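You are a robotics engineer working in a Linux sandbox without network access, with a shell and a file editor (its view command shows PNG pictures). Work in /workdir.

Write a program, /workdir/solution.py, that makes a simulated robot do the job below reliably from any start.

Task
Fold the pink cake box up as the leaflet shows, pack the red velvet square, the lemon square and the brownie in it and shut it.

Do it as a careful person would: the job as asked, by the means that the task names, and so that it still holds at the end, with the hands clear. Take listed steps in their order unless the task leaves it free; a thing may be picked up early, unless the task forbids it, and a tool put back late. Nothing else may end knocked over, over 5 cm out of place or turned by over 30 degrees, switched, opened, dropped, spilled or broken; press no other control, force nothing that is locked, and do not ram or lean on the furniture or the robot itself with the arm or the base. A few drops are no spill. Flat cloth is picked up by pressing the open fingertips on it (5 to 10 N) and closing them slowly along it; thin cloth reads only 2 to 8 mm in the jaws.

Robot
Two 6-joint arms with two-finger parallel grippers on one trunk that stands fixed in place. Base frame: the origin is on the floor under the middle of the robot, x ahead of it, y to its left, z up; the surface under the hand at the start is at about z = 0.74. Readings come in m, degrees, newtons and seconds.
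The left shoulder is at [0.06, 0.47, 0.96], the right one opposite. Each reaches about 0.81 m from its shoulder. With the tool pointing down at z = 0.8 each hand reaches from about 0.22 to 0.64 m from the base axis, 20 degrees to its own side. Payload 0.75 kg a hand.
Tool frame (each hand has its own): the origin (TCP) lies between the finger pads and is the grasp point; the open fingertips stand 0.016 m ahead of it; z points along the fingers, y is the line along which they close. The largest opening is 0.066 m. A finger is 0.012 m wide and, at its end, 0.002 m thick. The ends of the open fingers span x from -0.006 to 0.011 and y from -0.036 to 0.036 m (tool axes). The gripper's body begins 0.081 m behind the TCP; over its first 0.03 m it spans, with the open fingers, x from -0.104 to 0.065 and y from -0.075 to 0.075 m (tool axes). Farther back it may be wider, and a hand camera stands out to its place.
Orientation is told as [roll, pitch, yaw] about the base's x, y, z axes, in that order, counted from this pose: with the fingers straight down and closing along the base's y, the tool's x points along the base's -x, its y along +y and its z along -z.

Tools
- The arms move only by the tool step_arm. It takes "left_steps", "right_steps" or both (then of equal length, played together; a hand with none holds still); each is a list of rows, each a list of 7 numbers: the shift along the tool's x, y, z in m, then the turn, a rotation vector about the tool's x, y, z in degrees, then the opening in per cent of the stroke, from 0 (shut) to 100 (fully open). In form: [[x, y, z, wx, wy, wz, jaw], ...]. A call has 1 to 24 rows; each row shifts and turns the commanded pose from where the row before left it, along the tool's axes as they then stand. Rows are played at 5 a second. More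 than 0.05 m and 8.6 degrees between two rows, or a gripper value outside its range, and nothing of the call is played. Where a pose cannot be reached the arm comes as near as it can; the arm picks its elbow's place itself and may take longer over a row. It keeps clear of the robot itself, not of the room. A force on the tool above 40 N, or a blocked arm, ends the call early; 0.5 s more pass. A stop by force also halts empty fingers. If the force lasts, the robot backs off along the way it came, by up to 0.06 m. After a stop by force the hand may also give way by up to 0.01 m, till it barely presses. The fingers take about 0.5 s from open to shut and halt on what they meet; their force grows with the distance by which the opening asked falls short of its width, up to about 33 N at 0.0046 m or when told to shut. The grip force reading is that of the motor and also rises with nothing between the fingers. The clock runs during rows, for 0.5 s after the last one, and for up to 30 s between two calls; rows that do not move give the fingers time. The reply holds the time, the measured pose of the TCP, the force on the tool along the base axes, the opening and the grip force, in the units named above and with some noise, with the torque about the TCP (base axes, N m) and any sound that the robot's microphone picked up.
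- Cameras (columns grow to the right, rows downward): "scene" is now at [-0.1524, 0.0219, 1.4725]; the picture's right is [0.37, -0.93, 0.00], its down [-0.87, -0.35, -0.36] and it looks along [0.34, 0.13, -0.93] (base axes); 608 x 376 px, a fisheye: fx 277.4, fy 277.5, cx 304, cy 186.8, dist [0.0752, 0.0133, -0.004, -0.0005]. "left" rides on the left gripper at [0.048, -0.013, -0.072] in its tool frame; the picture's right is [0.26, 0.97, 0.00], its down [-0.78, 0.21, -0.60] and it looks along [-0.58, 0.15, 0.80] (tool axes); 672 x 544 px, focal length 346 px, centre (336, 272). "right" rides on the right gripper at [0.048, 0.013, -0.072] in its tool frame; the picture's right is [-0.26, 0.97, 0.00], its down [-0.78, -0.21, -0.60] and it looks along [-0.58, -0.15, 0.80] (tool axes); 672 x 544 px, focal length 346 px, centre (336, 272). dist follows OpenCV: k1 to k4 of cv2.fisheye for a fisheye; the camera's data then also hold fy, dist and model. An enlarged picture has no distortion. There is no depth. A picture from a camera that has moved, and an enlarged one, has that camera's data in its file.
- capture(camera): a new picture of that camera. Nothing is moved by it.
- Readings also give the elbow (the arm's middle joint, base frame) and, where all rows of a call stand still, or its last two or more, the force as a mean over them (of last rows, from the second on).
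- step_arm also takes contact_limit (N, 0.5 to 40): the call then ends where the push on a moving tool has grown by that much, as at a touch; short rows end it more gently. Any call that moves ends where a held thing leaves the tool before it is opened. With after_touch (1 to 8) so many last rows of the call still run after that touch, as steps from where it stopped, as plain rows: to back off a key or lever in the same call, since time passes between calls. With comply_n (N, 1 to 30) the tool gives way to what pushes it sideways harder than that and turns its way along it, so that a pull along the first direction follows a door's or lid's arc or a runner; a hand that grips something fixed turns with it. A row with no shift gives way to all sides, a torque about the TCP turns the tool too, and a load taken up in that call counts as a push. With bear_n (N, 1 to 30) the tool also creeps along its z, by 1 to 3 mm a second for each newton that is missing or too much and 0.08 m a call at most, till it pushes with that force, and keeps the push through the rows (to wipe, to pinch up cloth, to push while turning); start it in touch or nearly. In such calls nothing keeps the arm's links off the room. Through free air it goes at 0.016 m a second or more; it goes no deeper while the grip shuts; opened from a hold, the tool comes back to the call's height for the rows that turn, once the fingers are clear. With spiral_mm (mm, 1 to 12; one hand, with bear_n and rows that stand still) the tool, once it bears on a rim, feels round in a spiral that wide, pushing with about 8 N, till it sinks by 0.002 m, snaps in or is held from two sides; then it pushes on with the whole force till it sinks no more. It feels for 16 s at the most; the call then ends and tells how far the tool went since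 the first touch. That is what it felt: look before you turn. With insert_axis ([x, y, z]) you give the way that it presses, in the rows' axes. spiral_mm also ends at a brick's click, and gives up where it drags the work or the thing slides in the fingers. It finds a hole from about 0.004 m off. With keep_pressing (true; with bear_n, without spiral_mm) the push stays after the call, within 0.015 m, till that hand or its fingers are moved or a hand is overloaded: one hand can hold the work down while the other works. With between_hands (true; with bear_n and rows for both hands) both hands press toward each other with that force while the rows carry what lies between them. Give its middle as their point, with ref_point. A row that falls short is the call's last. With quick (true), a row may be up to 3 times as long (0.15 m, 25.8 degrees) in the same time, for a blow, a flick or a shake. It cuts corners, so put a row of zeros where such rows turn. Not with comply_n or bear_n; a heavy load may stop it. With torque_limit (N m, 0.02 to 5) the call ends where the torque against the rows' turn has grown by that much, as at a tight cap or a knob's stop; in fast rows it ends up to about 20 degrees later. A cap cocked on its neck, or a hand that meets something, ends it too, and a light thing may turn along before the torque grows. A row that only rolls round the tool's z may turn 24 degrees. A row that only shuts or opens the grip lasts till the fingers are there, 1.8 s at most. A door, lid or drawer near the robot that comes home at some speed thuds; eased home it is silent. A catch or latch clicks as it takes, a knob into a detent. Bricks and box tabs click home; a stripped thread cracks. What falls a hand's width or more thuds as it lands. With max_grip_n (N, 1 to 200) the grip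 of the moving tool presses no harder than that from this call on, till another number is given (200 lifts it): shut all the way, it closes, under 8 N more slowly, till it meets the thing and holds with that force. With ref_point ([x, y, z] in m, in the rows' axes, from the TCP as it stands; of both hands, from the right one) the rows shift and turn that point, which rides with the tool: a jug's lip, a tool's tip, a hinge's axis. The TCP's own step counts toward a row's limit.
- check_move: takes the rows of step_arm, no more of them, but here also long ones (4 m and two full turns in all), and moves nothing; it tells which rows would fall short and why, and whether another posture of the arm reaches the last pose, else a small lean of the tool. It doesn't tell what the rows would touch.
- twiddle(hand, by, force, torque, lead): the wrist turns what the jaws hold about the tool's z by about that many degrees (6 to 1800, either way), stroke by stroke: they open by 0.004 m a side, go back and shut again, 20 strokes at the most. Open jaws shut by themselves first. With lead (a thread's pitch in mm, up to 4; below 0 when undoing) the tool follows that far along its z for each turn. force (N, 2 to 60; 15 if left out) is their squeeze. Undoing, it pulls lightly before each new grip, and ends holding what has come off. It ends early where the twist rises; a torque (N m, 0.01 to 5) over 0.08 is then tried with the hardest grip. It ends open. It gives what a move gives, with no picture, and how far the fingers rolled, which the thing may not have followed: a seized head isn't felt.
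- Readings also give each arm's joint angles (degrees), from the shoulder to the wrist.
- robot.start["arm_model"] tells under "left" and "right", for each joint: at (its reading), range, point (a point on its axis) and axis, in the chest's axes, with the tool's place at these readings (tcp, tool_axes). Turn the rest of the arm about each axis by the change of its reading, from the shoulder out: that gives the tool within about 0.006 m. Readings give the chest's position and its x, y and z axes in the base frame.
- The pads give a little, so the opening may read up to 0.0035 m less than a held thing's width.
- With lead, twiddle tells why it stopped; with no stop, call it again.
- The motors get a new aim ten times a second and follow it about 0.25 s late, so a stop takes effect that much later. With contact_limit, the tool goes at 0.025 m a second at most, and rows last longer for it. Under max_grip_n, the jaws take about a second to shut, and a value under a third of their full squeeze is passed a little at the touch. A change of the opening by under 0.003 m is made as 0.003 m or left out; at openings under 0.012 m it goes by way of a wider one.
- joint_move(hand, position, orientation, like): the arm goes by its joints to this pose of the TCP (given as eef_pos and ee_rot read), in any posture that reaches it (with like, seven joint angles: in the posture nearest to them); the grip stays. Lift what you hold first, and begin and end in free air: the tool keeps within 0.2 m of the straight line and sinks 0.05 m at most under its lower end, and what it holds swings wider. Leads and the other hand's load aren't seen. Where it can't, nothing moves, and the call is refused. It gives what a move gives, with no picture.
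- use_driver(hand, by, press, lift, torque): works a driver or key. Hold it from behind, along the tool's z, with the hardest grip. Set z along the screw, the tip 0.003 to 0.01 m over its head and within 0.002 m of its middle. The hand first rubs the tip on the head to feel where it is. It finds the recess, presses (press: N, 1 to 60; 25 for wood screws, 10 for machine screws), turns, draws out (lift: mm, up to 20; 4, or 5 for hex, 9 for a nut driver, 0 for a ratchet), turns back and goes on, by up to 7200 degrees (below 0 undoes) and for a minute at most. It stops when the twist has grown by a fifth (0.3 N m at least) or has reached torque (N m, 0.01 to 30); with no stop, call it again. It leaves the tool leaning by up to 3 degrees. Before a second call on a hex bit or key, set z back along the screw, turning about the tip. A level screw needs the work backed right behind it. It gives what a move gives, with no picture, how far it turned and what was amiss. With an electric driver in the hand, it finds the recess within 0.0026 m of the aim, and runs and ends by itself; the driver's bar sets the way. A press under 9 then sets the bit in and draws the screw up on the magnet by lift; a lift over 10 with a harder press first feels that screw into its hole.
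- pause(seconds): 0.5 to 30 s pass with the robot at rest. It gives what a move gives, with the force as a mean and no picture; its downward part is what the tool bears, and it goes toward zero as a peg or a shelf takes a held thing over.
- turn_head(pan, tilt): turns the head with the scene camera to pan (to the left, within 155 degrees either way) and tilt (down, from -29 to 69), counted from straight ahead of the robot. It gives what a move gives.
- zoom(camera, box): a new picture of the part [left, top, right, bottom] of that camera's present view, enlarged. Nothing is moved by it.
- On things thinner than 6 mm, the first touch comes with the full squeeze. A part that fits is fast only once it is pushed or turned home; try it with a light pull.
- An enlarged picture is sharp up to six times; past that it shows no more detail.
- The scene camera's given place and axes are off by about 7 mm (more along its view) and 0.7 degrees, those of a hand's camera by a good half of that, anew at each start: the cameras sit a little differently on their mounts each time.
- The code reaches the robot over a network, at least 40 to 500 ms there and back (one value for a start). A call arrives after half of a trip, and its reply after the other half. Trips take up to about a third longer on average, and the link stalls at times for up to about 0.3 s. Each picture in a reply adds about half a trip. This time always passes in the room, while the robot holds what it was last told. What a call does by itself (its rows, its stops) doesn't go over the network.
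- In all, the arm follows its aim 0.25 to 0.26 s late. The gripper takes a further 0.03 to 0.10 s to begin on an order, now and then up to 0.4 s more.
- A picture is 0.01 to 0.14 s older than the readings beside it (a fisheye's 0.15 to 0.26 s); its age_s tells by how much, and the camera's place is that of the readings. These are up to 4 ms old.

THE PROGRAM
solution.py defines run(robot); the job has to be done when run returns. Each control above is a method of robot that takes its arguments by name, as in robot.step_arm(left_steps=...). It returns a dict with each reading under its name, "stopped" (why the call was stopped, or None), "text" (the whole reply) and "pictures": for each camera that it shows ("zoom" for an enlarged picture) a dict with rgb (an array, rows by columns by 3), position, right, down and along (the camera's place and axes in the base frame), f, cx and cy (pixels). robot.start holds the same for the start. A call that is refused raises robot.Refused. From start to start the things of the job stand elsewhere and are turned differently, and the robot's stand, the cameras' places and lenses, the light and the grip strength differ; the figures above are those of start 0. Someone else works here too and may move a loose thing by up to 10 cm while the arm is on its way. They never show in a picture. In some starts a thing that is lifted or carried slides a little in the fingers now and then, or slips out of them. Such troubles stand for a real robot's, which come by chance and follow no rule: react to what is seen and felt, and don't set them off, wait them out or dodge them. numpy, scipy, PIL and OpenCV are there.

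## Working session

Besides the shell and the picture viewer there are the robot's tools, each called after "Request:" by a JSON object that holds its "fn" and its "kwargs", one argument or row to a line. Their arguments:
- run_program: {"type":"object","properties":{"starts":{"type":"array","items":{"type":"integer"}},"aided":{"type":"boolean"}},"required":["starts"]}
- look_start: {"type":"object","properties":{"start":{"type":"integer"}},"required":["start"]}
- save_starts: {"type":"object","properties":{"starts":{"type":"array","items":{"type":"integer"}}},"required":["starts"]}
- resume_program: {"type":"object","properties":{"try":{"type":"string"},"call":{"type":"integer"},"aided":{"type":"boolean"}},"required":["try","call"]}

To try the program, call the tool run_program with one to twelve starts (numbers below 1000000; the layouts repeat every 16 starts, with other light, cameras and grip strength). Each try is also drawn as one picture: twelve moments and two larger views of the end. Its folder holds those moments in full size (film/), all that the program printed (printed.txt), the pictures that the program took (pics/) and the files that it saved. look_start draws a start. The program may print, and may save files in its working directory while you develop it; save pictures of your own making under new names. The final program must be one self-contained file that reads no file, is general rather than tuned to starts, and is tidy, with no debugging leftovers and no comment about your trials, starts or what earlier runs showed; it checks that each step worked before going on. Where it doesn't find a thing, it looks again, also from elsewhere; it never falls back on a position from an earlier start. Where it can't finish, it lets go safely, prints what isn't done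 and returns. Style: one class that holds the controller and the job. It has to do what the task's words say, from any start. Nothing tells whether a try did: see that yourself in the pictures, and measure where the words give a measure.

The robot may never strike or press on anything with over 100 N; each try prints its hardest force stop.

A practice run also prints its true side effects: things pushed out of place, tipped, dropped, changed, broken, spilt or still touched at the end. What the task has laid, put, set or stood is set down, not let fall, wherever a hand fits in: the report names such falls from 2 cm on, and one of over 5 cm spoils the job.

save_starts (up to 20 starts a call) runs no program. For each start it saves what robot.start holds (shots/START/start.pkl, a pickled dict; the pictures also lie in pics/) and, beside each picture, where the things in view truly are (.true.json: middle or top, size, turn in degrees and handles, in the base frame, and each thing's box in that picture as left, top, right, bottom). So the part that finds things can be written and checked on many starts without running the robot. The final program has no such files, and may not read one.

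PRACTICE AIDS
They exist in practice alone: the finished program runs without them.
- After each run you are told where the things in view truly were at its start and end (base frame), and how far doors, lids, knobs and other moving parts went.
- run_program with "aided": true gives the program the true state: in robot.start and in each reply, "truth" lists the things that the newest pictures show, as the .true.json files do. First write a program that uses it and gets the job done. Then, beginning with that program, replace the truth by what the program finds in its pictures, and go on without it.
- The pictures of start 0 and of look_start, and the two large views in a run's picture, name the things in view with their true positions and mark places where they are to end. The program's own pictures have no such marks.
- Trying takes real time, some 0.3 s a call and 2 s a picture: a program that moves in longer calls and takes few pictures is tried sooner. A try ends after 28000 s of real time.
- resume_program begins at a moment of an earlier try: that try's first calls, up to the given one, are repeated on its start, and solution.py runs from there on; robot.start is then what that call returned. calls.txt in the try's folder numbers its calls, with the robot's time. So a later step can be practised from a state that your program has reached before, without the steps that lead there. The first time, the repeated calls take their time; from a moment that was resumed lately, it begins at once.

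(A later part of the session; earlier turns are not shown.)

```bash
cd /workdir && cat src/p2_arm.py
```

```text
def touching(p, R, toward, jaw=0., force=ZERO):
    """The waypoint that puts at p that corner of the fingertips which is foremost along `toward`."""
    corner = np.clip(8 * R.T @ unit(toward), -1, 1) * [4.9, 2.2 + jaw / 2, 0]
    return Way(np.asarray(p, float) - R @ corner, R, jaw, np.asarray(force, float))


def drawn_back(way, distance):
    """The same waypoint, unloaded and that far back along the fingers."""
    return Way(way.p - way.R[:, 2] * distance, way.R, way.jaw)


class CakeBoxJob:
    """The controller of both arms, their eyes and the job itself."""

    def __init__(self, robot):
        self.robot = robot
        self.reply = robot.start
        self.clicked = dict.fromkeys(BOTH, False)
        self.pressed = dict.fromkeys(BOTH, 0)
        self.box = WORK_PLACE.copy()
        self.angle = dict.fromkeys(HINGES, 0.)
        self.expected = {}
        self.locked = set()
        self.settled = {'lid'}
        self.parked = set()
        self.cakes = {}
        self.carrying = False
        self.head = SimpleNamespace(fisheye=None, error=np.zeros(6), backdrop=None)
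        self.arm = {}
        chest = np.array(robot.start['chest position'])
        for hand in BOTH:
            model = robot.start['arm_model'][hand]
            arm = self.arm[hand] = SimpleNamespace(
                q0=np.radians(model['at'])[JOINTS], limits=np.radians(model['range'])[JOINTS],
                points=np.array(model['point'])[JOINTS] + chest,
                axes=np.array([unit(model['axis'][i]) for i in JOINTS]),
                tcp=np.array(model['tcp']) + chest, tool=nearest_rotation(np.array(model['tool_axes']).T),
                errors=np.zeros(len(ARM_SPREAD)), lead={1: FRICTION, -1: -FRICTION}, camera=None, jaw=STROKE)
            arm.limits[4, 0] = 0        # the wrist never flips over
            self.take_over(hand)

    # ------------------------------------------------------------------ kinematics

    def nominal(self, hand, q):
        """The TCP, the tool axes and the joints' points and axes as the robot itself reckons them."""
        arm = self.arm[hand]
        R, t = np.eye(3), ZERO
        points, axes = np.empty((2, 6, 3))
        for i in range(6):
            points[i], axes[i] = R @ arm.points[i] + t, R @ arm.axes[i]
            R = R @ expm(arm.axes[i] * (q[i] - arm.q0[i]))
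            t = points[i] - R @ arm.points[i]
        return R @ arm.tcp + t, R @ arm.tool, points, axes

    def levers(self, hand, q):
        """The lever that the arm's weight has about each joint."""
        p, R, points, axes = self.nominal(hand, q)
        reach = np.array([points[4]] * 3 + [p - .09 * R[:, 2]] * 3) - points
        return axes[:, 0] * reach[:, 1] - axes[:, 1] * reach[:, 0]

    def actual(self, hand, q, errors=None):
        """Like nominal, but for the fingertips and with the arm's measured errors."""
        e = self.arm[hand].errors if errors is None else errors
        p, R, points, axes = self.nominal(hand, q + e[:6] + np.r_[0, e[12:16], 0] * self.levers(hand, q))
        return p + R @ (e[6:9] + TIP) + e[9:12], R, points, axes

    def sag(self, hand, q):
        """How far each joint hangs off its command."""
        return -SAG * self.levers(hand, q)

    def inverse(self, hand, p, R, q):
        """The joints near q that put the fingertips at p, R, and the miss, in which a degree is half a mm."""
        low, high = self.arm[hand].limits.T
        for _ in range(40):
            t, Q, points, axes = self.actual(hand, q)
            miss = np.r_[p - t, .2 * logm(R @ Q.T)]
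            if np.linalg.norm(miss) < 3e-5:
                break
            J = np.vstack([np.cross(axes, t - points).T, .2 * axes.T])
            dq = np.linalg.solve(J.T @ J + 2e-5 * np.eye(6), J.T @ miss)
            q = np.clip(q + dq * min(1, .3 / np.abs(dq).max()), low + .04, high - .04)
        return q, np.linalg.norm(np.r_[miss[:3], miss[3:] / 7])

    def posture(self, hand, p, R):
        """The joints for a pose, with the forearm twisted least."""
        found = [self.inverse(hand, p, R, np.r_[np.radians([45, 10, 85, 0, 60]), roll]) for roll in (-2, 0, 2)]
        q, miss = min(found, key=lambda f: f[1] + 1e-4 * abs(f[0][3]))
        if miss > .003:
            raise Trouble('a pose is out of reach')
        return q

    def joints(self, hand):
        """The joint readings, sharpened by the finer reading of the tool's pose."""
        q = np.radians(self.reply[hand + '_joint angles'])[JOINTS]
        p, R, points, axes = self.nominal(hand, q)
        J = np.vstack([5 * np.cross(axes, p - points).T, axes.T])
        miss = np.r_[5 * (self.reply[hand + '_eef_pos'] - p), logm(from_rpy(self.reply[hand + '_ee_rot']) @ R.T)]
        return q + np.linalg.solve(J.T @ J + np.eye(6), J.T @ miss)

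    def box_frame(self, box=None):
        x, y, heading = self.box if box is None else box
        return np.array([x, y, TABLE]), expm(UP * heading)

    def to_base(self, hand, way, box=None):
        origin, axes = self.box_frame(box)
        mirror = np.diag([1., SIDE[hand], 1.])
        axes = axes @ mirror
        return Way(origin + axes @ way.p / 1000, axes @ way.R @ mirror, way.jaw,
                   axes @ way.force, axes @ way.moment * SIDE[hand])

    def to_box(self, hand, q):
        origin, axes = self.box_frame()
        mirror = np.diag([1., SIDE[hand], 1.])
        p, R = self.actual(hand, q)[:2]
        return Way(mirror @ axes.T @ (p - origin) * 1000, mirror @ axes.T @ R @ mirror, self.arm[hand].jaw)

    def aim(self, hand):
        """The waypoint at which the hand was last told to be, without its load."""
        return self.to_box(hand, self.arm[hand].q)

    def reached(self, hand):
        """The waypoint at which the hand really is."""
        return self.to_box(hand, self.joints(hand))

    def miss(self, hand):
        return np.linalg.norm(self.reached(hand).p - self.aim(hand).p)

    def opening(self, hand):
        return self.reply[hand + '_opening'] * 1000

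    # ------------------------------------------------------------------ motion

    def take_over(self, hand):
        """Start afresh from where the arm stands."""
        arm = self.arm[hand]
        arm.q = self.joints(hand)
        arm.command = self.nominal(hand, arm.q + (arm.lead[1] + arm.lead[-1]) / 2 - self.sag(hand, arm.q))[:2]
        arm.load, arm.sense = np.zeros((2, 6))

    def anchor(self, hand):
        """Make the robot's commanded pose the very one on record here."""
        arm = self.arm[hand]
        p, R = arm.command
        self.reply = self.robot.joint_move(hand=hand, position=p.tolist(), orientation=to_rpy(R).tolist(),
                                           like=np.degrees(np.insert(arm.q, 2, 0)).tolist())

    def start_afresh(self):
        for hand in BOTH:
            self.take_over(hand)
        for hand in BOTH:
            self.anchor(hand)

    def rows(self, hand, path):
        """Rows for step_arm that lead by the joints' sag, their friction and the wanted load."""
        arm = self.arm[hand]
        rows = []
        for q, jaw, load in path:
            arm.sense = np.where(np.abs(q - arm.q) > np.radians(.03), np.sign(q - arm.q), arm.sense)
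            arm.q, arm.jaw, arm.load = q, jaw, load
            tip, _, points, axes = self.actual(hand, q)
            push = (np.cross(axes, tip - points) @ load[:3] + axes @ load[3:]) / STIFFNESS
            lead = (arm.lead[1] * (1 + arm.sense) + arm.lead[-1] * (1 - arm.sense)) / 2
            p, R = self.nominal(hand, q + push + lead - self.sag(hand, q))[:2]
            at, C = arm.command
            shift, spin = C.T @ (p - at), logm(C.T @ R)
            share = 1 / max(1, np.linalg.norm(shift) / .0495, np.linalg.norm(spin) / .149)
            row = np.round(np.r_[shift * share, np.degrees(spin * share), np.clip(jaw / STROKE, 0, 1) * 100], 5)
            arm.command = (at + C @ row[:3], C @ expm(np.radians(row[3:6])))
            rows.append(row.tolist())
        return rows

    def play(self, paths, hold=0, **options):
        """Play joint paths together. A stop is Trouble, but after a lost grip on the card the paths go on."""
        count = max(map(len, paths.values())) + hold
        paths = {hand: path + path[-1:] * (count - len(path)) for hand, path in paths.items()}
        done = 0
        while done < count:
            rows = {hand + '_steps': self.rows(hand, path[done:done + 24]) for hand, path in paths.items()}
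            self.reply = self.robot.step_arm(**rows, **options)
            if 'click' in (self.reply.get('heard') or ''):
                self.clicked.update(dict.fromkeys(paths, True))
            why = self.reply['stopped']
            row = re.search(r'row (\d+)', why or '')
            done = min(done + (max(int(row[1]), 1) if row else 24), count)
            if why:
                for hand, path in paths.items():
                    self.arm[hand].jaw = path[done - 1][1]
                self.start_afresh()
                if self.carrying or 'left the tool' not in why:
                    raise Trouble('the arm was stopped: ' + why)

    def line(self, hand, goals, step, ang, start=None):
        """A joint path along straight lines through waypoints in the base frame."""
        arm = self.arm[hand]
        q, jaw, load = start or (arm.q, arm.jaw, arm.load)
        p, R = self.actual(hand, q)[:2]
        path = []
        for goal in goals:
            spin, end = logm(R.T @ goal.R), np.r_[goal.force, goal.moment]
            count = int(max(np.linalg.norm(goal.p - p) * 1000 / step, np.degrees(np.linalg.norm(spin)) / ang) - .01) + 1
            for k in np.arange(1, count + 1) / count:
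                q, miss = self.inverse(hand, p + (goal.p - p) * k, R @ expm(spin * k), q)
                if miss > .003:
                    raise Trouble('a path is out of reach')
                path.append((q, jaw + (goal.jaw - jaw) * k, load + (end - load) * k))
            p, R, jaw, load = goal.p, goal.R, goal.jaw, end
        return path

    @staticmethod
    def each(hands, plan):
        """Pairs of a hand and its plan; the plan is the same for all, or a function of the hand."""
        return [(hand, plan(hand) if callable(plan) else plan) for hand in BOTH if hand in hands]

    def go(self, hands, ways, step=25, ang=5, hold=0, **options):
        """Move along straight lines, by at most step mm and ang degrees a row, then hold for some rows."""
        self.play({hand: self.line(hand, [self.to_base(hand, way) for way in plan], step, ang)
                   for hand, plan in self.each(hands, ways)}, hold, **options)

    def fly(self, hands, way, height, box=None):
        """Rise to that height, cross over while the hand turns by its joints, and come down on the waypoint."""
        paths = {}
        for hand, plan in self.each(hands, way):
            arm = self.arm[hand]
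            arm.lead = {1: FRICTION, -1: -FRICTION}
            goal = self.to_base(hand, plan, box)
            here, R = self.actual(hand, arm.q)[:2]
            start, end = (np.r_[p[:2], max(p[2], TABLE + height / 1000)] for p in (here, goal.p))
            path = self.line(hand, [Way(start, R, arm.jaw)], 40, 8)
            q0, q1 = path[-1][0], self.posture(hand, end, goal.R)
            turns = np.abs(q1 - q0)
            count = int(max(turns.max() / .11, turns[3:].sum() / .16, np.linalg.norm(end - start) / .035, 2)) + 1
            for k in np.arange(1, count + 1) / count:
                q = q0 + (q1 - q0) * k
                q = self.inverse(hand, start + (end - start) * k, self.actual(hand, q)[1], q)[0]
                path.append((q, goal.jaw, np.zeros(6)))
            paths[hand] = path + self.line(hand, [goal], 30, 8, path[-1])
        self.play(paths, 1)
        if max(map(self.miss, paths)) > 25:
            self.start_afresh()
            raise Trouble('a hand did not get to its place')

    def settle(self, hands, within=1.2, rounds=4):
        """In free air, correct each joint's lead until the fingertips stand within so many mm of their aim."""
        for _ in range(rounds):
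            paths = {}
            for hand, arm in self.each(hands, self.arm.get):
                if self.miss(hand) < within:
                    continue
                lag = arm.q - self.joints(hand)
                off = np.abs(lag) > np.radians([.04, .04, .06, .12, .12, .3])
                for sense in (1, -1):
                    arm.lead[sense] = arm.lead[sense] + .8 * np.clip(lag, -.01, .01) * (arm.sense == sense) * off
                arm.sense = np.where(off, np.sign(lag), arm.sense)
                paths[hand] = [(arm.q, arm.jaw, arm.load)]
            if not paths:
                return
            self.play(paths, 1)

    def set_jaws(self, hands, jaw, hold, **options):
        """Take the load off where the hands stand, and open or shut them."""
        self.go(hands, lambda hand: [self.aim(hand)._replace(jaw=jaw)], hold=hold, **options)

    def let_go(self, hands, jaw, distance):
        self.set_jaws(hands, jaw, 2)
        self.go(hands, lambda hand: [drawn_back(self.aim(hand), distance)])

    def rise(self, hands, height):
        self.go(hands, lambda hand: [self.aim(hand)._replace(p=self.aim(hand).p + UP * height)], step=10)

    def rest(self, hands=BOTH):
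        """Take the hands to the sides, out of the head camera's way."""
        self.fly(hands, lambda hand: Way(np.array([-40., 370, 160]), leaning(0, 5, x=-U), self.arm[hand].jaw),
                 100, WORK_PLACE)

    def get_clear(self):
        """Free the hands that are at work from whatever they hold or touch, and take them to rest."""
        for _ in range(4):
            hands = [hand for hand in BOTH if abs(self.aim(hand).p[1]) < 330 or self.aim(hand).p[2] < 100]
            try:
                if hands:
                    self.go(hands, lambda hand: [self.aim(hand)._replace(jaw=min(self.opening(hand) + 22, STROKE))],
                            hold=4)
                    self.go(hands, lambda hand: [drawn_back(self.aim(hand), 50)], step=10)
                return self.rest()
            except (Trouble, self.robot.Refused) as trouble:
                print('On the way out:', trouble)
        raise Trouble('the hands are not free')
```

```bash
cd /workdir && cat src/p3_eyes.py
```

```text
    # ------------------------------------------------------------------ hand cameras

    def hand_view(self, hand):
        picture = self.robot.capture(camera=hand)['pictures'][hand]
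        return SimpleNamespace(hand=hand, q=self.joints(hand), rgb=picture['rgb'], given=pinhole(picture))

    def hand_camera(self, view, errors=None):
        p, R = self.actual(view.hand, view.q, errors)[:2]
        offset, axes = self.arm[view.hand].camera
        return view.given._replace(p=p + R @ offset, R=R @ axes)

    def find_camera_mount(self, hand, views):
        """Place a hand's camera relative to the fingertips, by the open fingers' outlines in its pictures."""
        image = blur(np.median([view.rgb.max(2) for view in views], 0), .8)
        given = views[0].given
        guess = given._replace(p=np.array([.0483, -.0128 * SIDE[hand], -.0728]),
                               R=self.nominal(hand, views[0].q)[1].T @ given.R)
        X, along = [], []
        for g in (1, -1):
            for corner, slope in (([-.0027, g * .0333, .016], [-.351, g * .0955, -1]),
                                  ([.0071, g * .0355, .016], [.202, g * .4385, -1])):
                X += [np.add(corner, np.multiply(slope, d)) for d in np.linspace(.002, .04, 12)]
                along += [slope] * 12
            X += [[x, g * .0333, .016] for x in np.linspace(-.001, .005, 6)]
            along += [U] * 6
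        X = np.array(X)
        inside = np.column_stack([np.full(len(X), .002), np.sign(X[:, 1]) * .0345, X[:, 2] - .004])

        def contrast(uv):
            v = sample(image, uv)
            return (v[:, 4:] - v[:, :-4]) * (v[:, :-4] < 100)

        cam = fit_edges(guess, X, np.array(along), X - inside, contrast, (45, 30, 15, 8, 4, 3), [.004] * 6).cam
        self.arm[hand].camera = (cam.p - TIP, cam.R)

    def locate_camera(self, view):
        """Fit a hand camera's pose in the box frame (in metres) to the outline of the flat blank."""
        rgb = blur(view.rgb, .8)
        pink = rgb[..., 0] - rgb[..., 1]
        square = np.ones((9, 9), 'u1')
        dark = cv2.dilate(cv2.morphologyEx(np.uint8(rgb.max(2) < 75), cv2.MORPH_OPEN, square), square).astype('f4')
        clear = panel_at(CUTS.p + 6 * CUTS.normal) < 0
        X, out = (CUTS.p[clear] + UP * CARD / 2) / 1000, CUTS.normal[clear]

        def contrast(uv):
            v = sample(pink, uv)
            seen = (uv > 3).all(2) & (uv < np.subtract(pink.shape[::-1], 3)).all(2) & (sample(dark, uv) == 0)
            return (v[:, :-4] - v[:, 4:]) * seen[:, 2:-2]

        origin, axes = self.box_frame()
        cam = self.hand_camera(view)
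        guess = cam._replace(p=axes.T @ (cam.p - origin), R=axes.T @ cam.R)
        return fit_edges(guess, X, np.cross(out, UP), out, contrast, (60, 50, 40, 30, 20, 14, 8, 5, 4, 4),
                         [.02] * 3 + [.12] * 3)

    def survey(self):
        """Measure the arms' errors and the blank's pose from both hands' pictures of the flat blank."""
        views = []
        place = np.r_[np.clip(self.box[0], .34, .40), self.box[1], 0]
        for k, (u, v, z, roll, pitch, spin) in enumerate(SURVEY):
            way = Way(np.array([u, v, z], float), from_rpy([roll, pitch, 0]) @ turn(UP, spin), STROKE)
            if k == 0:
                self.fly(BOTH, way, 150, place)
            else:
                self.play({hand: self.line(hand, [self.to_base(hand, way, place)], 25, 5) for hand in BOTH}, 1)
            self.settle(BOTH)
            views += [self.hand_view(hand) for hand in BOTH]
        for hand in BOTH:
            self.find_camera_mount(hand, [view for view in views if view.hand == hand])
        fits = [(view, self.locate_camera(view)) for view in views]
        floor = np.diag([.0005] * 3 + [.002] * 3) ** 2
        fits = [(view, fit.cam, np.linalg.cholesky(np.linalg.inv(fit.covariance + floor)).T)
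                for view, fit in fits if fit.matched > max(70, .85 * fit.found)]
        if min(sum(view.hand == hand for view, _, _ in fits) for hand in BOTH) < 5:
            return False

        def residuals(x):
            errors = dict(zip(BOTH, x[3:].reshape(2, -1)))
            origin, axes = self.box_frame(x[:3])
            terms = [e / ARM_SPREAD for e in errors.values()]
            for view, seen, weight in fits:
                cam = self.hand_camera(view, errors[view.hand])
                terms.append(weight @ np.r_[axes.T @ (cam.p - origin) - seen.p, logm(axes.T @ cam.R @ seen.R.T)])
            return np.concatenate(terms)

        x = np.r_[self.box, np.zeros(2 * len(ARM_SPREAD))]
        for tolerance in (1000, 30, 6, 3, 2, 2):
            r = residuals(x)
            J = np.column_stack([(residuals(x + e * 1e-5) - r) / 1e-5 for e in np.eye(len(x))])
            weighted = J.T / np.hypot(1, r / tolerance)
            x = x - np.linalg.solve(weighted @ J, weighted @ r)
        if np.std(residuals(x)) > 2:
            return False
        self.box = x[:3]
        for hand, errors in zip(BOTH, x[3:].reshape(2, -1)):
            self.arm[hand].errors = errors
        return True

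    # ------------------------------------------------------------------ head camera

    def head_view(self, point, half_width, half_height=None):
        """An enlarged picture around a point in the base frame; its size is in pixels of the plain view."""
        eye = self.head.fisheye
        ray = pinhole(eye).R.T @ (point - eye['position'])
        K = np.array([[eye['f'], 0, eye['cx']], [0, eye['fy'], eye['cy']], [0, 0, 1]])
        centre = cv2.fisheye.distortPoints((ray[:2] / ray[2])[None, None], K, np.array(eye['dist']))[0, 0]
        half = np.array([half_width, half_height or half_width])
        box = np.r_[centre - half, centre + half].astype(int).tolist()
        picture = self.robot.zoom(camera='scene', box=box)['pictures']['zoom']
        return SimpleNamespace(rgb=picture['rgb'], given=pinhole(picture))

    def head_camera(self, view, error=None):
        """The view's camera, shifted and turned about the work place by its measured error."""
        error = self.head.error if error is None else error
        pivot = np.array([WORK_PLACE[0] + .05, 0, TABLE])
        Q = expm(error[3:])
        return view.given._replace(p=pivot + Q @ (view.given.p - pivot) + error[:3], R=Q @ view.given.R)

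    def box_view(self):
        """A picture of the box with its pinkness and how much each pixel counts."""
        origin, axes = self.box_frame()
        view = self.head_view(origin + axes @ [.04, 0, .02], 64 if len(self.locked) == 2 else 86)
        view.pink, view.weight = pinkness(view.rgb)
        edge = project(self.head_camera(view), PLATFORM_EDGE[[0, -1]] + .01 * U) / 2
        cv2.fillConvexPoly(view.weight, np.int32([*edge, *edge[::-1] + (0, 999)]), 0)
        view.glare = halved(np.clip((blur(view.rgb[..., 0], .8) - 200) / 25, 0, 1))
        if self.head.backdrop:
            earlier, masks = self.head.backdrop
            pixels = np.dstack(np.meshgrid(*(np.arange(1., n, 2) for n in view.rgb.shape[1::-1])))
            pink, bright = cv2.split(sample(masks, project(earlier, view.given.p + rays(view.given, pixels)) / 2))
            view.weight *= (1 - pink) * (1 - bright * view.glare * (1 - view.pink))
            view.pink = np.maximum(view.pink, view.glare * (1 - bright))
        return view

    def draw_box(self, cam, box, angles, shape):
        origin, axes = self.box_frame(box)
        return draw_card(cam._replace(p=axes.T @ (cam.p - origin) * 1000, R=axes.T @ cam.R), angles, shape)

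    def find_blank(self):
        """Find the flat blank anywhere on the table before the robot."""
        view = self.head_view(np.array([.42, 0, TABLE]), 150, 90)
        cells = table_grid(4)
        pink = sample(pinkness(view.rgb)[0], project(self.head_camera(view), cells) / 2)
        pink = cv2.copyMakeBorder(pink, *[63] * 4, cv2.BORDER_CONSTANT, value=0)
        offsets = np.dstack(np.mgrid[-252:253:4, -252:253:4])
        best = (0,)
        for heading in range(-88, 90, 2):
            shape = np.float32(panel_at(offsets @ turn(UP, heading)[:2, :2]) >= 0)
            template = 1.5 * shape - .5 * cv2.dilate(shape, disc(13))
            _, score, _, (col, row) = cv2.minMaxLoc(cv2.matchTemplate(pink, template, cv2.TM_CCORR) / shape.sum())
            best = max(best, (score, *cells[row, col, :2], np.radians(heading)))
        if best[0] < .7:
            return False
        self.box = np.array(best[1:])
        return True

    def align_head_camera(self, view):
        """Correct the head camera so that it shows the flat blank where the hands' cameras found it."""
        def model(error):
            return self.draw_box(self.head_camera(view, error), self.box, {}, view.pink.shape)

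        self.head.error = descend(model, view, np.zeros(6), np.zeros(6), np.array([.015] * 3 + [.012] * 3),
                                  np.array([.001, .001, .003, .01, .01, .005]), (10, 8, 4, 4, 2, 1.2, 1.2))
        beside = cv2.dilate(model(self.head.error), disc(9)) < .1
        masks = np.float32(np.dstack([view.pink > .3, halved(view.rgb[..., 0]) > 175]) & beside[..., None])
        self.head.backdrop = (view.given, cv2.dilate(masks, disc(5)))

    def track(self, view):
        """Fit the box's pose and hinge angles to a picture; tell the share of the box that doesn't match."""
        cam = self.head_camera(view)
        prior = np.r_[self.box, [self.expected.get(n, self.angle[n]) for n in HINGES]]
        loose = {'back': 2, **dict.fromkeys(self.settled, .01), **dict.fromkeys(self.expected, 25)}
        spread = np.r_[.02, .02, .1, [loose.get(n, 6) for n in HINGES]]
        steps = np.r_[.001, .001, .008, [1 if n in ('back', 'lid') or 'outer' in n else 2 for n in HINGES]]

        def model(x):
            return self.draw_box(cam, x[:3], dict(zip(HINGES, x[3:])), view.pink.shape)

        def cost(x):
            wrong = np.minimum(blur((model(x) - view.pink) * view.weight, 1.5) ** 2, .3)
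            return wrong.sum() + 2 * np.log1p(((x - prior) / spread) ** 2).sum()

        def scan(x, names):
            for k, name in enumerate(HINGES, 3):
                if name in names:
                    x = min([x] + [np.r_[x[:k], a, x[k + 1:]] for a in range(0, 112, 3)], key=cost)
            return x

        stiff = np.r_[1, 1, 1, [.1 if n in ('back', 'lid') else .01 for n in HINGES]]
        x = descend(model, view, prior, prior, spread * stiff, steps, (10, 6, 3))
        x = descend(model, view, scan(x, {'front', *self.expected} if len(self.locked) < 2 else self.expected), prior, spread / 4, steps, (4, 2))
        x = descend(model, view, scan(x, self.expected), prior, spread, steps, (2, 1.2, 1.2))
        drawn = model(x)
        wrong = np.abs(blur((drawn - view.pink) * view.weight, 1.5)) * (cv2.dilate(drawn, disc(11)) > .5) > .5
        return x, wrong.sum() / max(drawn.sum(), 1)

    def side_view(self):
        """The middle of a hand camera's picture from beside the box."""
        self.fly('left', Way(np.array([0., 180, 177]), leaning(0, 40, y=U), STROKE), 177)
        view = self.hand_view('left')
        self.rest('left')
        cam = self.hand_camera(view)
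        zoom = 600 / cam.f
        shift = 280 - zoom * project(cam, self.box_frame()[0] + .05 * UP)
        view.cam = cam._replace(f=zoom * cam.f, centre=zoom * cam.centre + shift)
        view.pink, view.weight = pinkness(cv2.warpAffine(view.rgb, np.c_[zoom * np.eye(2), shift], (560, 560)))
        return view

    def measure_lid(self, view):
        """Fit the lid and its flap to a view from the side; from the head, a lid ajar looks shut."""
        def model(x):
            angles = {**self.angle, 'front': 90, 'back': 90, 'lid': x[3], 'flap': x[4]}
            return self.draw_box(view.cam._replace(p=view.cam.p + x[:3]), self.box, angles, view.pink.shape)

        starts = [np.r_[ZERO, lid, flap] for lid, flap in ((90, 90), (72, 100), (47, 58), (20, 58))]
        fits = [descend(model, view, x, x, np.r_[[.005] * 3, 15, 15], np.r_[[.001] * 3, 1, 2], (6, 3, 1.5))
                for x in starts]
        x = min(fits, key=lambda x: np.abs((model(x) - view.pink) * view.weight).sum())
        self.angle.update(back=90, lid=x[3], flap=x[4])

    def view_with_cakes(self):
        """Like box_view, but the cakes in the picture are noted and don't count."""
        view = self.box_view()
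        cam = self.head_camera(view)
        self.spot_cakes(cam, blur(view.rgb, 1))
        for name, pose in self.cakes.items():
            corners = np.vstack([cake_outline(pose, z, CAKE_HALF + 5) for z in (0, CAKES[name].height + CARD)])
            cv2.fillConvexPoly(view.weight, cv2.convexHull(np.int32(project(cam, corners) / 2)), 0)
        return view

    def search_box(self, view):
        """The pose, within a hand's width of the last one, at which the box as it is folded matches best."""
        cam, angles = self.head_camera(view), {**self.angle, **self.expected}
        poses = self.box + np.mgrid[-6:7, -6:7, -3:4].reshape(3, -1).T * [.02, .02, .17]
        gain = (2 * view.pink - 1) * view.weight
        return max(poses, key=lambda pose: (self.draw_box(cam, pose, angles, gain.shape) * gain).sum())

    def look(self):
        """With the hands at rest, see where the box stands and how far each hinge is folded."""
        for hand in BOTH:
            if self.miss(hand) > 10:
                self.anchor(hand)
        view = self.view_with_cakes()
        x, misfit = self.track(view)
        if misfit > .04:
            self.box = self.search_box(view)
            x, misfit = min((x, misfit), self.track(self.view_with_cakes()), key=lambda fit: fit[1])
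        if misfit > .15:
            raise Trouble('the box does not look as it should')
        self.box, self.angle = x[:3], dict(zip(HINGES, x[3:]))
        if self.expected.get('lid', 0) > 45:
            self.measure_lid(self.side_view())
        self.expected = {}
```

```bash
cd /workdir && cat src/p4_fold.py
```

```text
    # ------------------------------------------------------------------ ways of handling the card

    def expect(self, changes):
        """Note the hinge angles that the next look should find if the step works."""
        self.expected.update(changes)

    def pinch(self, name, at, R, angles, lead=0., force=ZERO, moment=0., jaw=0.):
        """The waypoint that holds a panel at a place of the flat blank, turned ahead of it by `lead`."""
        Q, t = panel_poses({**self.angle, **angles})[name]
        axis = Q @ PANELS[name].axis
        return Way(Q @ [*at, CARD / 2] + t, turn(axis, lead) @ Q @ R, jaw, np.array(force, float), axis * moment)

    def take_hold(self, hands, way, height, grip):
        """Come along the open fingers to the waypoint and pinch there."""
        plans = dict(self.each(hands, way))
        self.fly(hands, lambda hand: drawn_back(plans[hand], 38), height)
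        self.go(hands, lambda hand: [plans[hand]], step=10, hold=1)
        self.settle(hands, rounds=2)
        self.set_jaws(hands, 0, 5, max_grip_n=grip)

    def pin_floor(self, hand, u=2, v=52, lean=-16):
        """Hold the floor down with both fingertips; return the call that takes the hand away again."""
        jaw = 26 if hand in self.locked else STROKE

        def way(z, v=v, force=0):
            R = leaning(lean, 0, x=U + .6 * V * (v > 200))
            return Way(np.array([u - z / 4, v, z]), R, jaw, -force * UP)

        self.fly(hand, way(85, 230), 90)
        self.go(hand, [way(85), way(14)], step=20, hold=1)
        self.settle(hand, 2)
        self.go(hand, [way(3.5), way(3.5, force=16)], step=4, hold=2)
        return lambda: self.go(hand, [way(4), way(20), way(85), way(85, 230)], step=20)

    def feel_table(self, hand):
        """Touch the table from 6 mm above it; return by how much it is higher than reckoned."""
        self.settle(hand, 2)
        here = self.aim(hand)
        self.go(hand, [here._replace(p=here.p - 9 * UP, force=-2 * UP)], step=2, hold=2)
        height = self.reached(hand).p[2] - here.p[2] + 6
        self.go(hand, [here._replace(p=here.p + height * UP)], step=3)
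        return height

    def carry_box(self, way):
        """Take both hands, each at way(hand, heading of the box), and the box with them to the work place."""
        gap = WORK_PLACE - self.box
        count = int((np.hypot(*gap[:2]) * 1000 + abs(gap[2]) * 140) / 5) + 1
        places = [self.box + gap * (k + 1) / count for k in range(count)]
        self.box = WORK_PLACE.copy()
        self.play({hand: self.line(hand, [self.to_base(hand, way(hand, place[2]), place) for place in places], 25, 8)
                   for hand in BOTH}, 2)
        lag = {hand: self.aim(hand).p - self.reached(hand).p for hand in BOTH}

        def beyond(hand):
            goal = way(hand, 0)
            return [goal._replace(p=goal.p + [lag[hand][0], (lag[hand][1] - lag[OTHER[hand]][1]) / 2, 0])]

        self.go(BOTH, beyond, step=3, hold=2)

    def straddle(self, hands, edge, out, R, span, press):
        """Set one finger against a panel's edge and let the other bear behind its crease.

        Return the call that rolls hands about the bearing finger. Each of its stages gives the roll, the
        opening (None to squeeze), the moment on the crease, the share of the press and the height.
        """
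        hinge = np.cross(out, UP)
        edge = np.array([*edge, 4.9 * abs(R[2, 0])])
        level = -np.degrees(CARD / span)
        bearing = -press * (UP + out / 6)

        def beyond_edge(hand, finger):
            now = self.reached(hand)
            return (now.p - edge) @ out + finger * abs(now.R[:, 1] @ out) * self.opening(hand) / 2

        def nudge(gap, z, roll=-6, share=0.):
            Q = turn(hinge, roll)
            half = Q @ out * span / 2
            return Way(edge + z * UP + out * gap - half, Q @ R, span,
                       bearing * share, np.cross(half, .8 * press * share * UP) / 1000)

        def rolled(hand, roll, jaw=None, moment=0., share=1., z=0):
            Q = turn(hinge, roll + level)
            half = Q @ out * (jaw or self.opening(hand)) / 2
            return Way(edge + out * heel[hand] + (CARD + z + 2 * sind(roll)) * UP + half, Q @ R, jaw or span - 17,
                       bearing * share, np.cross(half, press * share * UP) / 1000 + moment * hinge)

        def roll(hands, stages, ang=2, **options):
            self.go(hands, lambda hand: [rolled(hand, *stage) for stage in stages], step=10, ang=ang, **options)
            return all(self.opening(hand) > span - 13 for hand in heel)

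        self.fly(hands, nudge(6, 7), 85)
        self.settle(hands, .8)
        self.go(hands, [nudge(6, 0), nudge(-3, 0)], step=2, hold=1)
        self.go(hands, lambda hand: [nudge(beyond_edge(hand, 1), 0, level, k) for k in (.2, 1)], ang=2, hold=2)
        heel = {hand: beyond_edge(hand, -1) for hand, _ in self.each(hands, None)}
        return roll

    def prise(self, hands, edge, out, R, span, top, moment):
        """Lift a flat panel by squeezing its edge. That hold is slight, so two hands take a deeper one in turn."""
        roll = self.straddle(hands, edge, out, R, span, 16)
        holding, at = roll(hands, [(0,)], hold=4, max_grip_n=8), 0
        if hands == BOTH:
            holding = holding and roll(hands, [(7, None, moment / 2)])
            for hand in BOTH:
                holding = holding and roll(hand, [(7, STROKE), (0, STROKE)], hold=1)
                holding = holding and roll(hand, [(0, None, moment / 2)], hold=3)
        while holding and at < top:
            at += 8
            holding = roll(hands, [(at, None, moment * min(1, at / 15), np.interp(at, [16, 40], [1, .5]))],
                           max_grip_n=min(7 + at / 4, 12))
        roll(hands, [(.7 * at, None, 0, .4), (.4 * at, None, 0, .3),
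                     (.4 * at, span, 0, 0, 1), (.3 * at, STROKE, 0, 0, 4), (.2 * at, STROKE, 0, 0, 70)], 3)

    # ------------------------------------------------------------------ the leaflet's steps

    def slide_blank(self):
        """Slide the blank to the work place under the fingertips of both hands."""
        spot = (70, 95, 2) if self.angle['back'] < 20 else (0, 142, 2)

        def way(hand, heading=self.box[2], force=8):
            R = expm(-SIDE[hand] * heading * UP) @ leaning(0, 16, x=-U)
            return touching(spot, R, -UP, force=-force * UP)

        self.fly(BOTH, lambda hand: drawn_back(way(hand), 14), 100)
        self.settle(BOTH, 2)
        self.go(BOTH, lambda hand: [way(hand, force=0), way(hand)], step=4, hold=2)
        self.carry_box(way)
        self.rise(BOTH, 25)

    def shift_box(self):
        """Move the standing box by its side walls."""
        def way(z, jaw):
            return Way(np.array([0, 104.5, z]), leaning(-12, 4, x=-U), jaw)

        self.take_hold(BOTH, way(42, 33), 90, 15)
        self.go(BOTH, [way(45, 0)])
        self.carry_box(lambda *_: way(45, 0))
        self.go(BOTH, [way(42, 0)], hold=1)
        self.let_go(BOTH, 33, 50)

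    def prise_front(self):
        self.expect({'front': 21})
        self.prise(BOTH, (-102, 90), -U, leaning(0, 20, y=U), 63, 48, .2)

    def squeeze_front(self):
        """Fold the raised front wall far over by shutting the jaws on it."""
        now = self.angle['front']
        self.expect({'front': 68})
        roll = self.straddle(BOTH, (-44 - 58 * cosd(now), 90), -U, leaning(0, 20, y=U), 58 * cosd(now) + 9, 9)
        roll(BOTH, [(a, 1 + 58 * cosd(now + (90 - now) * k), .2)
                    for a, k in ((6, 0), (14, .15), (22, .35), (28, .55), (32, .75), (36, 1))], hold=3, max_grip_n=20)
        roll(BOTH, [(24, 6, 0, .6), (12, 20, 0, .4), (4, 40, 0, 0, 2), (0, 50, 0, 0, 70)], 4)

    def prise_wing(self):
        now = self.angle['right wing']
        self.expect({'right wing': now + 8})
        self.prise('right', (151, 97.2 + 47.8 * cosd(now)), V, leaning(-37, 0, y=V), 55, 32, .15)

    def roll_back(self):
        """Take the lid by its right wing and swing it, and the back wall with it, far over the floor."""
        top = 148
        self.expect({'back': 78, 'right wing': 10, 'front': self.angle['front']})

        def way(a, load=1.):
            skew = np.interp(a, [10, 60, 110, 150], [8, 32, 32, 22])
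            force = [np.interp(a, [5, 20, 60, 75, 90, 105, 125, 150], f) * load for f in (
                [0, -1.5, -4.5, -4.5, -3.5, -2, -1, 0], [0] * 8, [0, 4, 0, -5, -11, -12, -10, -8])]
            angles = {'back': a, 'lid': np.interp(a, [0, 20, 110, 150], [0, 5, 6, 12]) * load,
                      'left wing': np.interp(a, [10, 30, 60, 90, 150], [53, 42, 28, 12, -30])}
            return self.pinch('left wing', (140, 119), frame((-sind(skew), -cosd(skew), 0), UP), angles, force=force)

        def scoop(u, v, z):
            return touching((u, v, z), leaning(0, 46, y=UP), -UP, 46)

        unpin = self.pin_floor('left', -2, -10, -20)
        self.fly('right', scoop(150, 156, 5), 70)
        self.settle('right', .8)
        self.go('right', [scoop(150, 149, 3.5), scoop(150, 138, 3.5), scoop(148, 130, 10), scoop(144, 124, 20),
                          scoop(142, 116, 20)], step=3)
        self.go('right', [way(10, 0)], step=3, hold=5, max_grip_n=20)
        self.go('right', [way(a) for a in (15, *range(20, 91, 10))], step=8, ang=4, hold=1)
        unpin()
        self.go('right', [way(a) for a in np.linspace(98, top, 8)], step=8, ang=4, hold=1)
        self.go('right', [way(a, max(.15, (a - 95) / (top - 95))) for a in np.linspace(top - 8, 96, 7)], step=8, ang=4)
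        self.let_go('right', STROKE, 80)

    def sweep_ear(self, hand, wall):
        """Sweep an ear inward with the shut fingertips."""
        g, leans = (-1, [6, 6, 10]) if wall == 'front' else (1, [12, 0, -8])
        self.expect({f'{hand} {wall} ear': 70, wall: self.angle[wall]})

        def way(a, r=29, gap=0, force=0.):
            Q, t = panel_poses({wall: self.angle[wall] + 6 * cosd(a) * (gap == 0)})[wall]
            normal = Q @ [0, -sind(a), cosd(a)]
            p = Q @ [62 * g, 105 + r * cosd(a), CARD / 2 + r * sind(a)] + t - normal * (CARD / 2 + gap)
            R = leaning(np.interp(a, [0, 70, 150], leans), 42, x=-U)
            return touching(p, R, normal * [1, 1, 0], force=normal * force)

        self.fly(hand, way(0, 56, 20), 70)
        self.go(hand, [way(0, 29, 16)], step=10)
        self.go(hand, [way(a, force=2.5 * min(1, a / 15)) for a in range(0, 136, 15)], step=5, hold=1)
        self.go(hand, [way(a) for a in (120, 105, 90, 75)] + [way(65, 29, 8), way(65, 45, 45)], step=8)

    def fold_ears(self, hand):
        unpin = self.pin_floor(OTHER[hand])
        for wall in ('front', 'back'):
            if self.angle[f'{hand} {wall} ear'] < EAR_IN:
                self.sweep_ear(hand, wall)
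        unpin()

    def side_edge(self, hand):
        """Where the free edge of a side's inner wall is."""
        return side_point(*(self.angle[f'{hand} {part}'] for part in ('outer', 'top', 'inner')), 54.6)[0]

    def prise_side(self, hand):
        self.expect({hand + ' inner': self.angle[hand + ' inner'] + 9, hand + ' outer': 0})
        self.prise(hand, (-22, self.side_edge(hand)[1]), V, leaning(-16, 0, y=V), 59, 32, .2)

    def lift_side(self, hand):
        """Scoop a side up from below with one finger, so that it stays part way up."""
        self.expect({hand + ' outer': 29, hand + ' inner': 12})

        def way(v, z, lean=38, force=ZERO):
            return touching((-20, v, z), leaning(3, lean, x=-U), -UP, STROKE, force)

        def swung(a):
            r = np.interp(a, [10, 40], [109, 102])
            return way(108 + r * cosd(a), r * sind(a), np.interp(a, [0, 30, 80], [38, 44, 34]),
                       (0, -2 * sind(a), 2 * cosd(a)))

        unpin = self.pin_floor(OTHER[hand])
        self.fly(hand, way(238, 6), 70)
        table = self.feel_table(hand)
        self.go(hand, [way(235, table + 2)], step=3)
        self.settle(hand, .7)
        self.go(hand, [way(230, table + 2), way(224, table + 2.5, force=-V), way(222, table + 8, force=UP - 2 * V),
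                       way(218, 18, force=2 * UP - 2 * V)], step=3, hold=1)
        if self.reached(hand).p[1] > self.aim(hand).p[1] + 4:
            raise Trouble('the finger did not get under the side wall')
        self.go(hand, [swung(a) for a in range(14, 75, 6)], step=6, hold=1)
        self.go(hand, [way(108 + 102 * cosd(a), 102 * sind(a)) for a in (60, 45, 30)] + [way(250, 70)], step=15)
        unpin()

    def roll_side(self, hand):
        """Stand the outer wall up, roll the inner wall over the ears and squeeze the two together."""
        outer, top, inner = (self.angle[f'{hand} {part}'] for part in ('outer', 'top', 'inner'))
        self.expect({hand + ' outer': 90, hand + ' top': 88, hand + ' inner': 92, 'front': self.angle['front']})

        def way(outer, top, inner, r, force=3, gap=0, lean=None):
            """One finger on the inner wall; once that has turned over, the other backs the outer wall."""
            p, normal = side_point(outer, top, inner, r, gap)
            bend = outer + top + inner
            if lean is None:
                lean = min(np.interp(bend, [100, 180, 220], [36, 26, 10]) + max(0, 80 - outer) * (bend > 125), 42)
            R = leaning(np.interp(bend, [165, 235], [0, -27]), lean, x=-U)
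            outward = np.array([0, sind(outer), -cosd(outer)])
            slack = np.interp(bend, [120, 180, 270], [12, 4, 1.4]) + gap
            rim = (108 * V + 58 * np.cross(U, outward) + slack * outward - p) @ R
            jaw = max(((108 * V - p) @ outward + slack) / (R[:, 1] @ outward), (rim[1] + .1 * rim[2]) * (lean < 0))
            jaw = np.clip(jaw, 0, STROKE) * (bend > 125)
            return Way(p + R[:, 1] * (jaw / 2 + np.interp(bend, [140, 220], [2.2, 0])), R, jaw, normal * force)

        def squeeze(top, inner, lean):
            return way(90, top, inner, 47, 0, 0, lean)._replace(jaw=0)

        if top + inner < 70:
            # A push close to the creases, against the ears' spring, breaks the top one; else the inner takes all.
            stages = [(outer, top, inner, 68, 0, 14), (outer, top, inner, 42, 0, 12), (outer, top, inner, 42, 0, 1),
                      (outer + 10, top + 4, inner + 3, 40, 1), (max(55, outer + 10), 5, 18, 30, 2), (70, 4, 16, 14, 2),
                      (82, 3, 16, 4, 2), (97, 6, 22, 4, 3), (102, 12, 32, 6, 4), (102, 28, 36, 7, 5),
                      (98, 48, 36, 10, 5), (90, 62, 36, 30, 3)]
        else:
            half = (top + inner) / 2
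            stages = [(outer, half, half, 46, 0, 14), (outer, half, half, 46, 0, 4),
                      ((outer + 85) / 2, half, half, 47, 1)]
        self.clicked[hand], self.pressed[hand] = False, 0
        unpin = self.pin_floor(OTHER[hand])
        self.fly(hand, way(*stages[0]), 90)
        self.go(hand, [way(*stage) for stage in stages[1:] + [(88, 78, 38, 46)]], step=6, hold=1)
        unpin()
        # With the wrist leaning inward, the closing jaws also lift the tab over the floor.
        self.go(hand, [way(88, 92, 42, 47), way(88, 100, 46, 47, 1, 0, 0), way(90, 102, 54, 47, 0, 0, -13)],
                step=4, ang=3)
        self.go(hand, [squeeze(84, 82, -13)], step=3, hold=5, max_grip_n=200)
        self.go(hand, [squeeze(72, 108, -2)], step=3, ang=2, hold=2)
        home = squeeze(90, 90, -2)
        for grip, force in ((10, 14), (17, 22), (24, 28)):
            self.go(hand, [home._replace(p=home.p - 2 * UP, force=-force * UP)], step=2, hold=4, max_grip_n=grip)
            if self.clicked[hand]:
                break
        self.go(hand, [home], hold=1)
        # A wall that isn't locked springs open between the fingers and would lift the box with them.
        unpin = None if self.clicked[hand] else self.pin_floor(OTHER[hand])
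        self.set_jaws(hand, 40, 3)
        self.rise(hand, 100)
        if unpin:
            unpin()

    def seat_tab(self, hand):
        """Press on a side wall's top until its tab clicks into the slot."""
        def way(z, force=0):
            return Way(np.array([0., 101, z]), leaning(-10, 0, x=V), 0, -force * UP)

        self.expect({hand + ' outer': 90})
        self.pressed[hand] += 1
        self.fly(hand, way(75), 90)
        self.settle(hand)
        self.go(hand, [way(67), way(62, 10)], step=2, hold=2)
        for force in (16, 22, 27, 31):
            if not self.clicked[hand]:
                self.go(hand, [way(60, force)], hold=3)
        self.go(hand, [way(62), way(90)], step=10)

    def stand_front(self):
        """Bring the front wall upright, where the ears' friction keeps it."""
        now = self.angle['front']
        self.expect({'front': 90})

        def way(a, *load, **jaw):
            return self.pinch('front', (-77, 30), frame((cosd(12), -sind(12), 0), UP), {'front': a}, *load, **jaw)

        self.take_hold('left', way(now, 8, jaw=36), 110, 200)
        self.go('left', [way(now + 5, 5, -5 * UP, .1), way(max(80, now + 5), 7, -10 * UP, .3),
                         way(88, 8, -10 * UP, .35)], step=5, ang=3, hold=2)
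        self.go('left', [way(85, 0, -3 * UP)])
        self.let_go('left', 20, 50)

    def fold_flap(self):
        """Bend the tuck flap over with both hands; it is left springy, which later holds the lid shut."""
        now, top, rest = self.angle['flap'], 118, 65
        self.expect({'flap': 61, 'back': self.angle['back']})

        def way(a, load=0., jaw=0):
            return self.pinch('flap', (218, 70), frame((-cosd(70), -sind(70), 0), UP), {'flap': a},
                              6 * load, (-1, 0, -4) if load else ZERO, .18 * load, jaw)

        self.take_hold(BOTH, way(now, jaw=40), 150, 30)
        self.go(BOTH, [way(a, min(1, (a - now) / 20)) for a in np.linspace(now + 6, top, 15)], step=8, ang=4, hold=1)
        self.go(BOTH, [way(rest + k * (top - rest), k) for k in (.75, .5, .25, .01)], step=8, ang=4)
        self.let_go(BOTH, 15, 60)

    def wing_pinch(self, a, load=0., jaw=0):
        return self.pinch('left wing', (146, 126), frame((-cosd(44), -sind(44), 0), -UP), {'left wing': a},
                          5 * load, (-1, 0, -3) if load else ZERO, .15 * load, jaw)

    def fold_wings(self):
        """Bend both wings past square, one after the other, while the other hand steadies the lid."""
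        top, rest, way = 104, 56, self.wing_pinch
        self.expect({'left wing': 54, 'right wing': 54, 'back': self.angle['back']})
        self.take_hold(BOTH, lambda hand: way(self.angle[hand + ' wing'], jaw=40), 130, 25)
        self.go(BOTH, lambda hand: [way(a, 1) for a in np.linspace(self.angle[hand + ' wing'], rest, 5)[1:]],
                step=8, ang=4, hold=1)
        for hand in BOTH:
            self.go(hand, [way(a, 1) for a in np.linspace(rest + 8, top, 5)], step=8, ang=4, hold=1)
            self.go(hand, [way(rest + k * (top - rest), k) for k in (.75, .5, .25, .01)], step=8, ang=4)
        self.let_go(BOTH, 15, 60)

    def tuck_wings(self):
        """Clamp the wings flat on the lid, so that they stay square to it, and raise the lid by them."""
        R = frame((-sind(14), -cosd(14), 0), UP)
        self.expect({'left wing': 100, 'right wing': 100, 'back': 89})

        def on_lid(v, height, jaw, force=ZERO, **angles):
            Q, t = panel_poses({**self.angle, **angles})['lid']
            return Way(Q @ [149, v, height] + t, Q @ R, jaw, force)

        def sweep(a, gap=0., push=0.):
            """One finger on the wing, the other behind the lid."""
            normal = np.array([0, -sind(a), cosd(a)])
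            _, v, height = [0, 97.2 + 36 * cosd(a), CARD / 2 + 36 * sind(a)] - normal * (CARD / 2 + gap)
            jaw = height - np.interp(a, [100, 125, 165], [-8, -4, 0])
            return on_lid(v, height - jaw / 2, jaw, normal * V * push)

        def clamp(hand):
            now = self.angle[hand + ' wing']
            self.fly(hand, drawn_back(sweep(now, 1), 25), 130)
            self.go(hand, [drawn_back(sweep(now, 1), 3)], step=8)
            self.settle(hand, rounds=2)
            self.go(hand, [sweep(a, 0, min(2.5, (a - now) / 12)) for a in np.linspace(now + 8, 160, 11)]
                    + [on_lid(61, 4, 0)], step=6, hold=5, max_grip_n=200)

        # The light box would give way, so one hand always holds it.
        self.take_hold('left', self.wing_pinch(self.angle['left wing'], jaw=40), 130, 25)
        clamp('right')
        self.let_go('left', 15, 60)
        self.rest('left')
        clamp('left')
        back = self.angle['back']
        self.go(BOTH, [on_lid(61, 4, 0, -U - 6 * UP, back=back + k * (90 - back), lid=lid)
                       for k, lid in ((.3, 8), (.65, 12), (1, 11), (.95, 2))], step=8, hold=1)
        self.angle['lid'] = 4
        self.go(BOTH, [on_lid(63, 10, 26, back=87), on_lid(68, 25, STROKE, back=87)], step=4, hold=2)
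        self.go(BOTH, [on_lid(135, 25, STROKE, back=87)], step=15)

    def shut_lid(self):
        """Straddle the lid's front crease, curl the flap in and steer it down behind the front wall."""
        flap, start = self.angle['flap'], self.angle['back'] + self.angle['lid'] - 90
        self.expect({'lid': 85, 'flap': 95})

        def along(a):
            return np.array([-sind(a), 0, cosd(a)])

        def on_lid(lid, r, gap):
            return np.array([44, 68, 59.4]) + (84.2 - r) * along(lid) + gap * along(lid - 90)

        def way(outer, inner, force):
            du, _, dz = inner - outer
            R = turn(V, -np.degrees(np.arctan2(dz, du))) @ leaning(0, 29, y=U)
            return Way((outer + inner) / 2 - 4.9 * R[:, 0], R, np.hypot(du, dz), -force * UP)

        def steer(lid, flap, r_flap, r_lid, force, gap=CARD / 2):
            """One finger on the flap and one on the lid, each that far from the crease between them."""
            outer = on_lid(lid, 0, 0) + r_flap * along(lid + flap) + gap * along(lid + flap - 90)
            return way(outer, on_lid(lid, r_lid, gap), force)

        def push(lid, r, force, gap=CARD / 2):
            return way(on_lid(lid, r, gap) - 64 * U, on_lid(lid, r, gap), force)

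        self.fly(BOTH, steer(start, flap, 32, -3, 0, 13), 190)
        self.settle(BOTH, rounds=2)
        # The wide straddle keeps the two fingers' pushes in balance, so that the light box doesn't slide.
        stages = [(5, flap + 10, 32, 2, 1), (8, 88, 35, 16, 2), (12, 105, 38, 28, 3), (17, 119, 40, 40, 3),
                  (28, 119, 41, 50, 4), (38, 119, 41, 57, 5), (45, 119, 41, 57, 5), (51, 119, 39, 57, 5),
                  (57, 117, 35, 53, 5), (67, 104, 24, 46, 4)]
        self.go(BOTH, [steer(lid + (start - 5) * max(0, 43 - lid) / 38, *rest) for lid, *rest in stages],
                step=5, hold=1, max_grip_n=200)
        self.go(BOTH, [push(69, 44, 4), push(80, 42, 6), push(90, 40, 9)], step=4, hold=2)
        self.go(BOTH, [push(90, 40, 0), push(90, 40, 0, 15), push(90, 40, 0, 60)], step=6)

    def press_lid(self):
        def way(z, force=0):
            return touching((-26, 55, z), leaning(0, 16, x=-U), -UP, 0, -force * UP)

        self.expect({'lid': 90})
        self.fly(BOTH, way(95), 115)
        self.settle(BOTH, rounds=2)
        self.go(BOTH, [way(72), way(58, 5), way(57, 9)], step=3, hold=3)
        self.go(BOTH, [way(60, 1), way(70), way(100)], step=5)
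```

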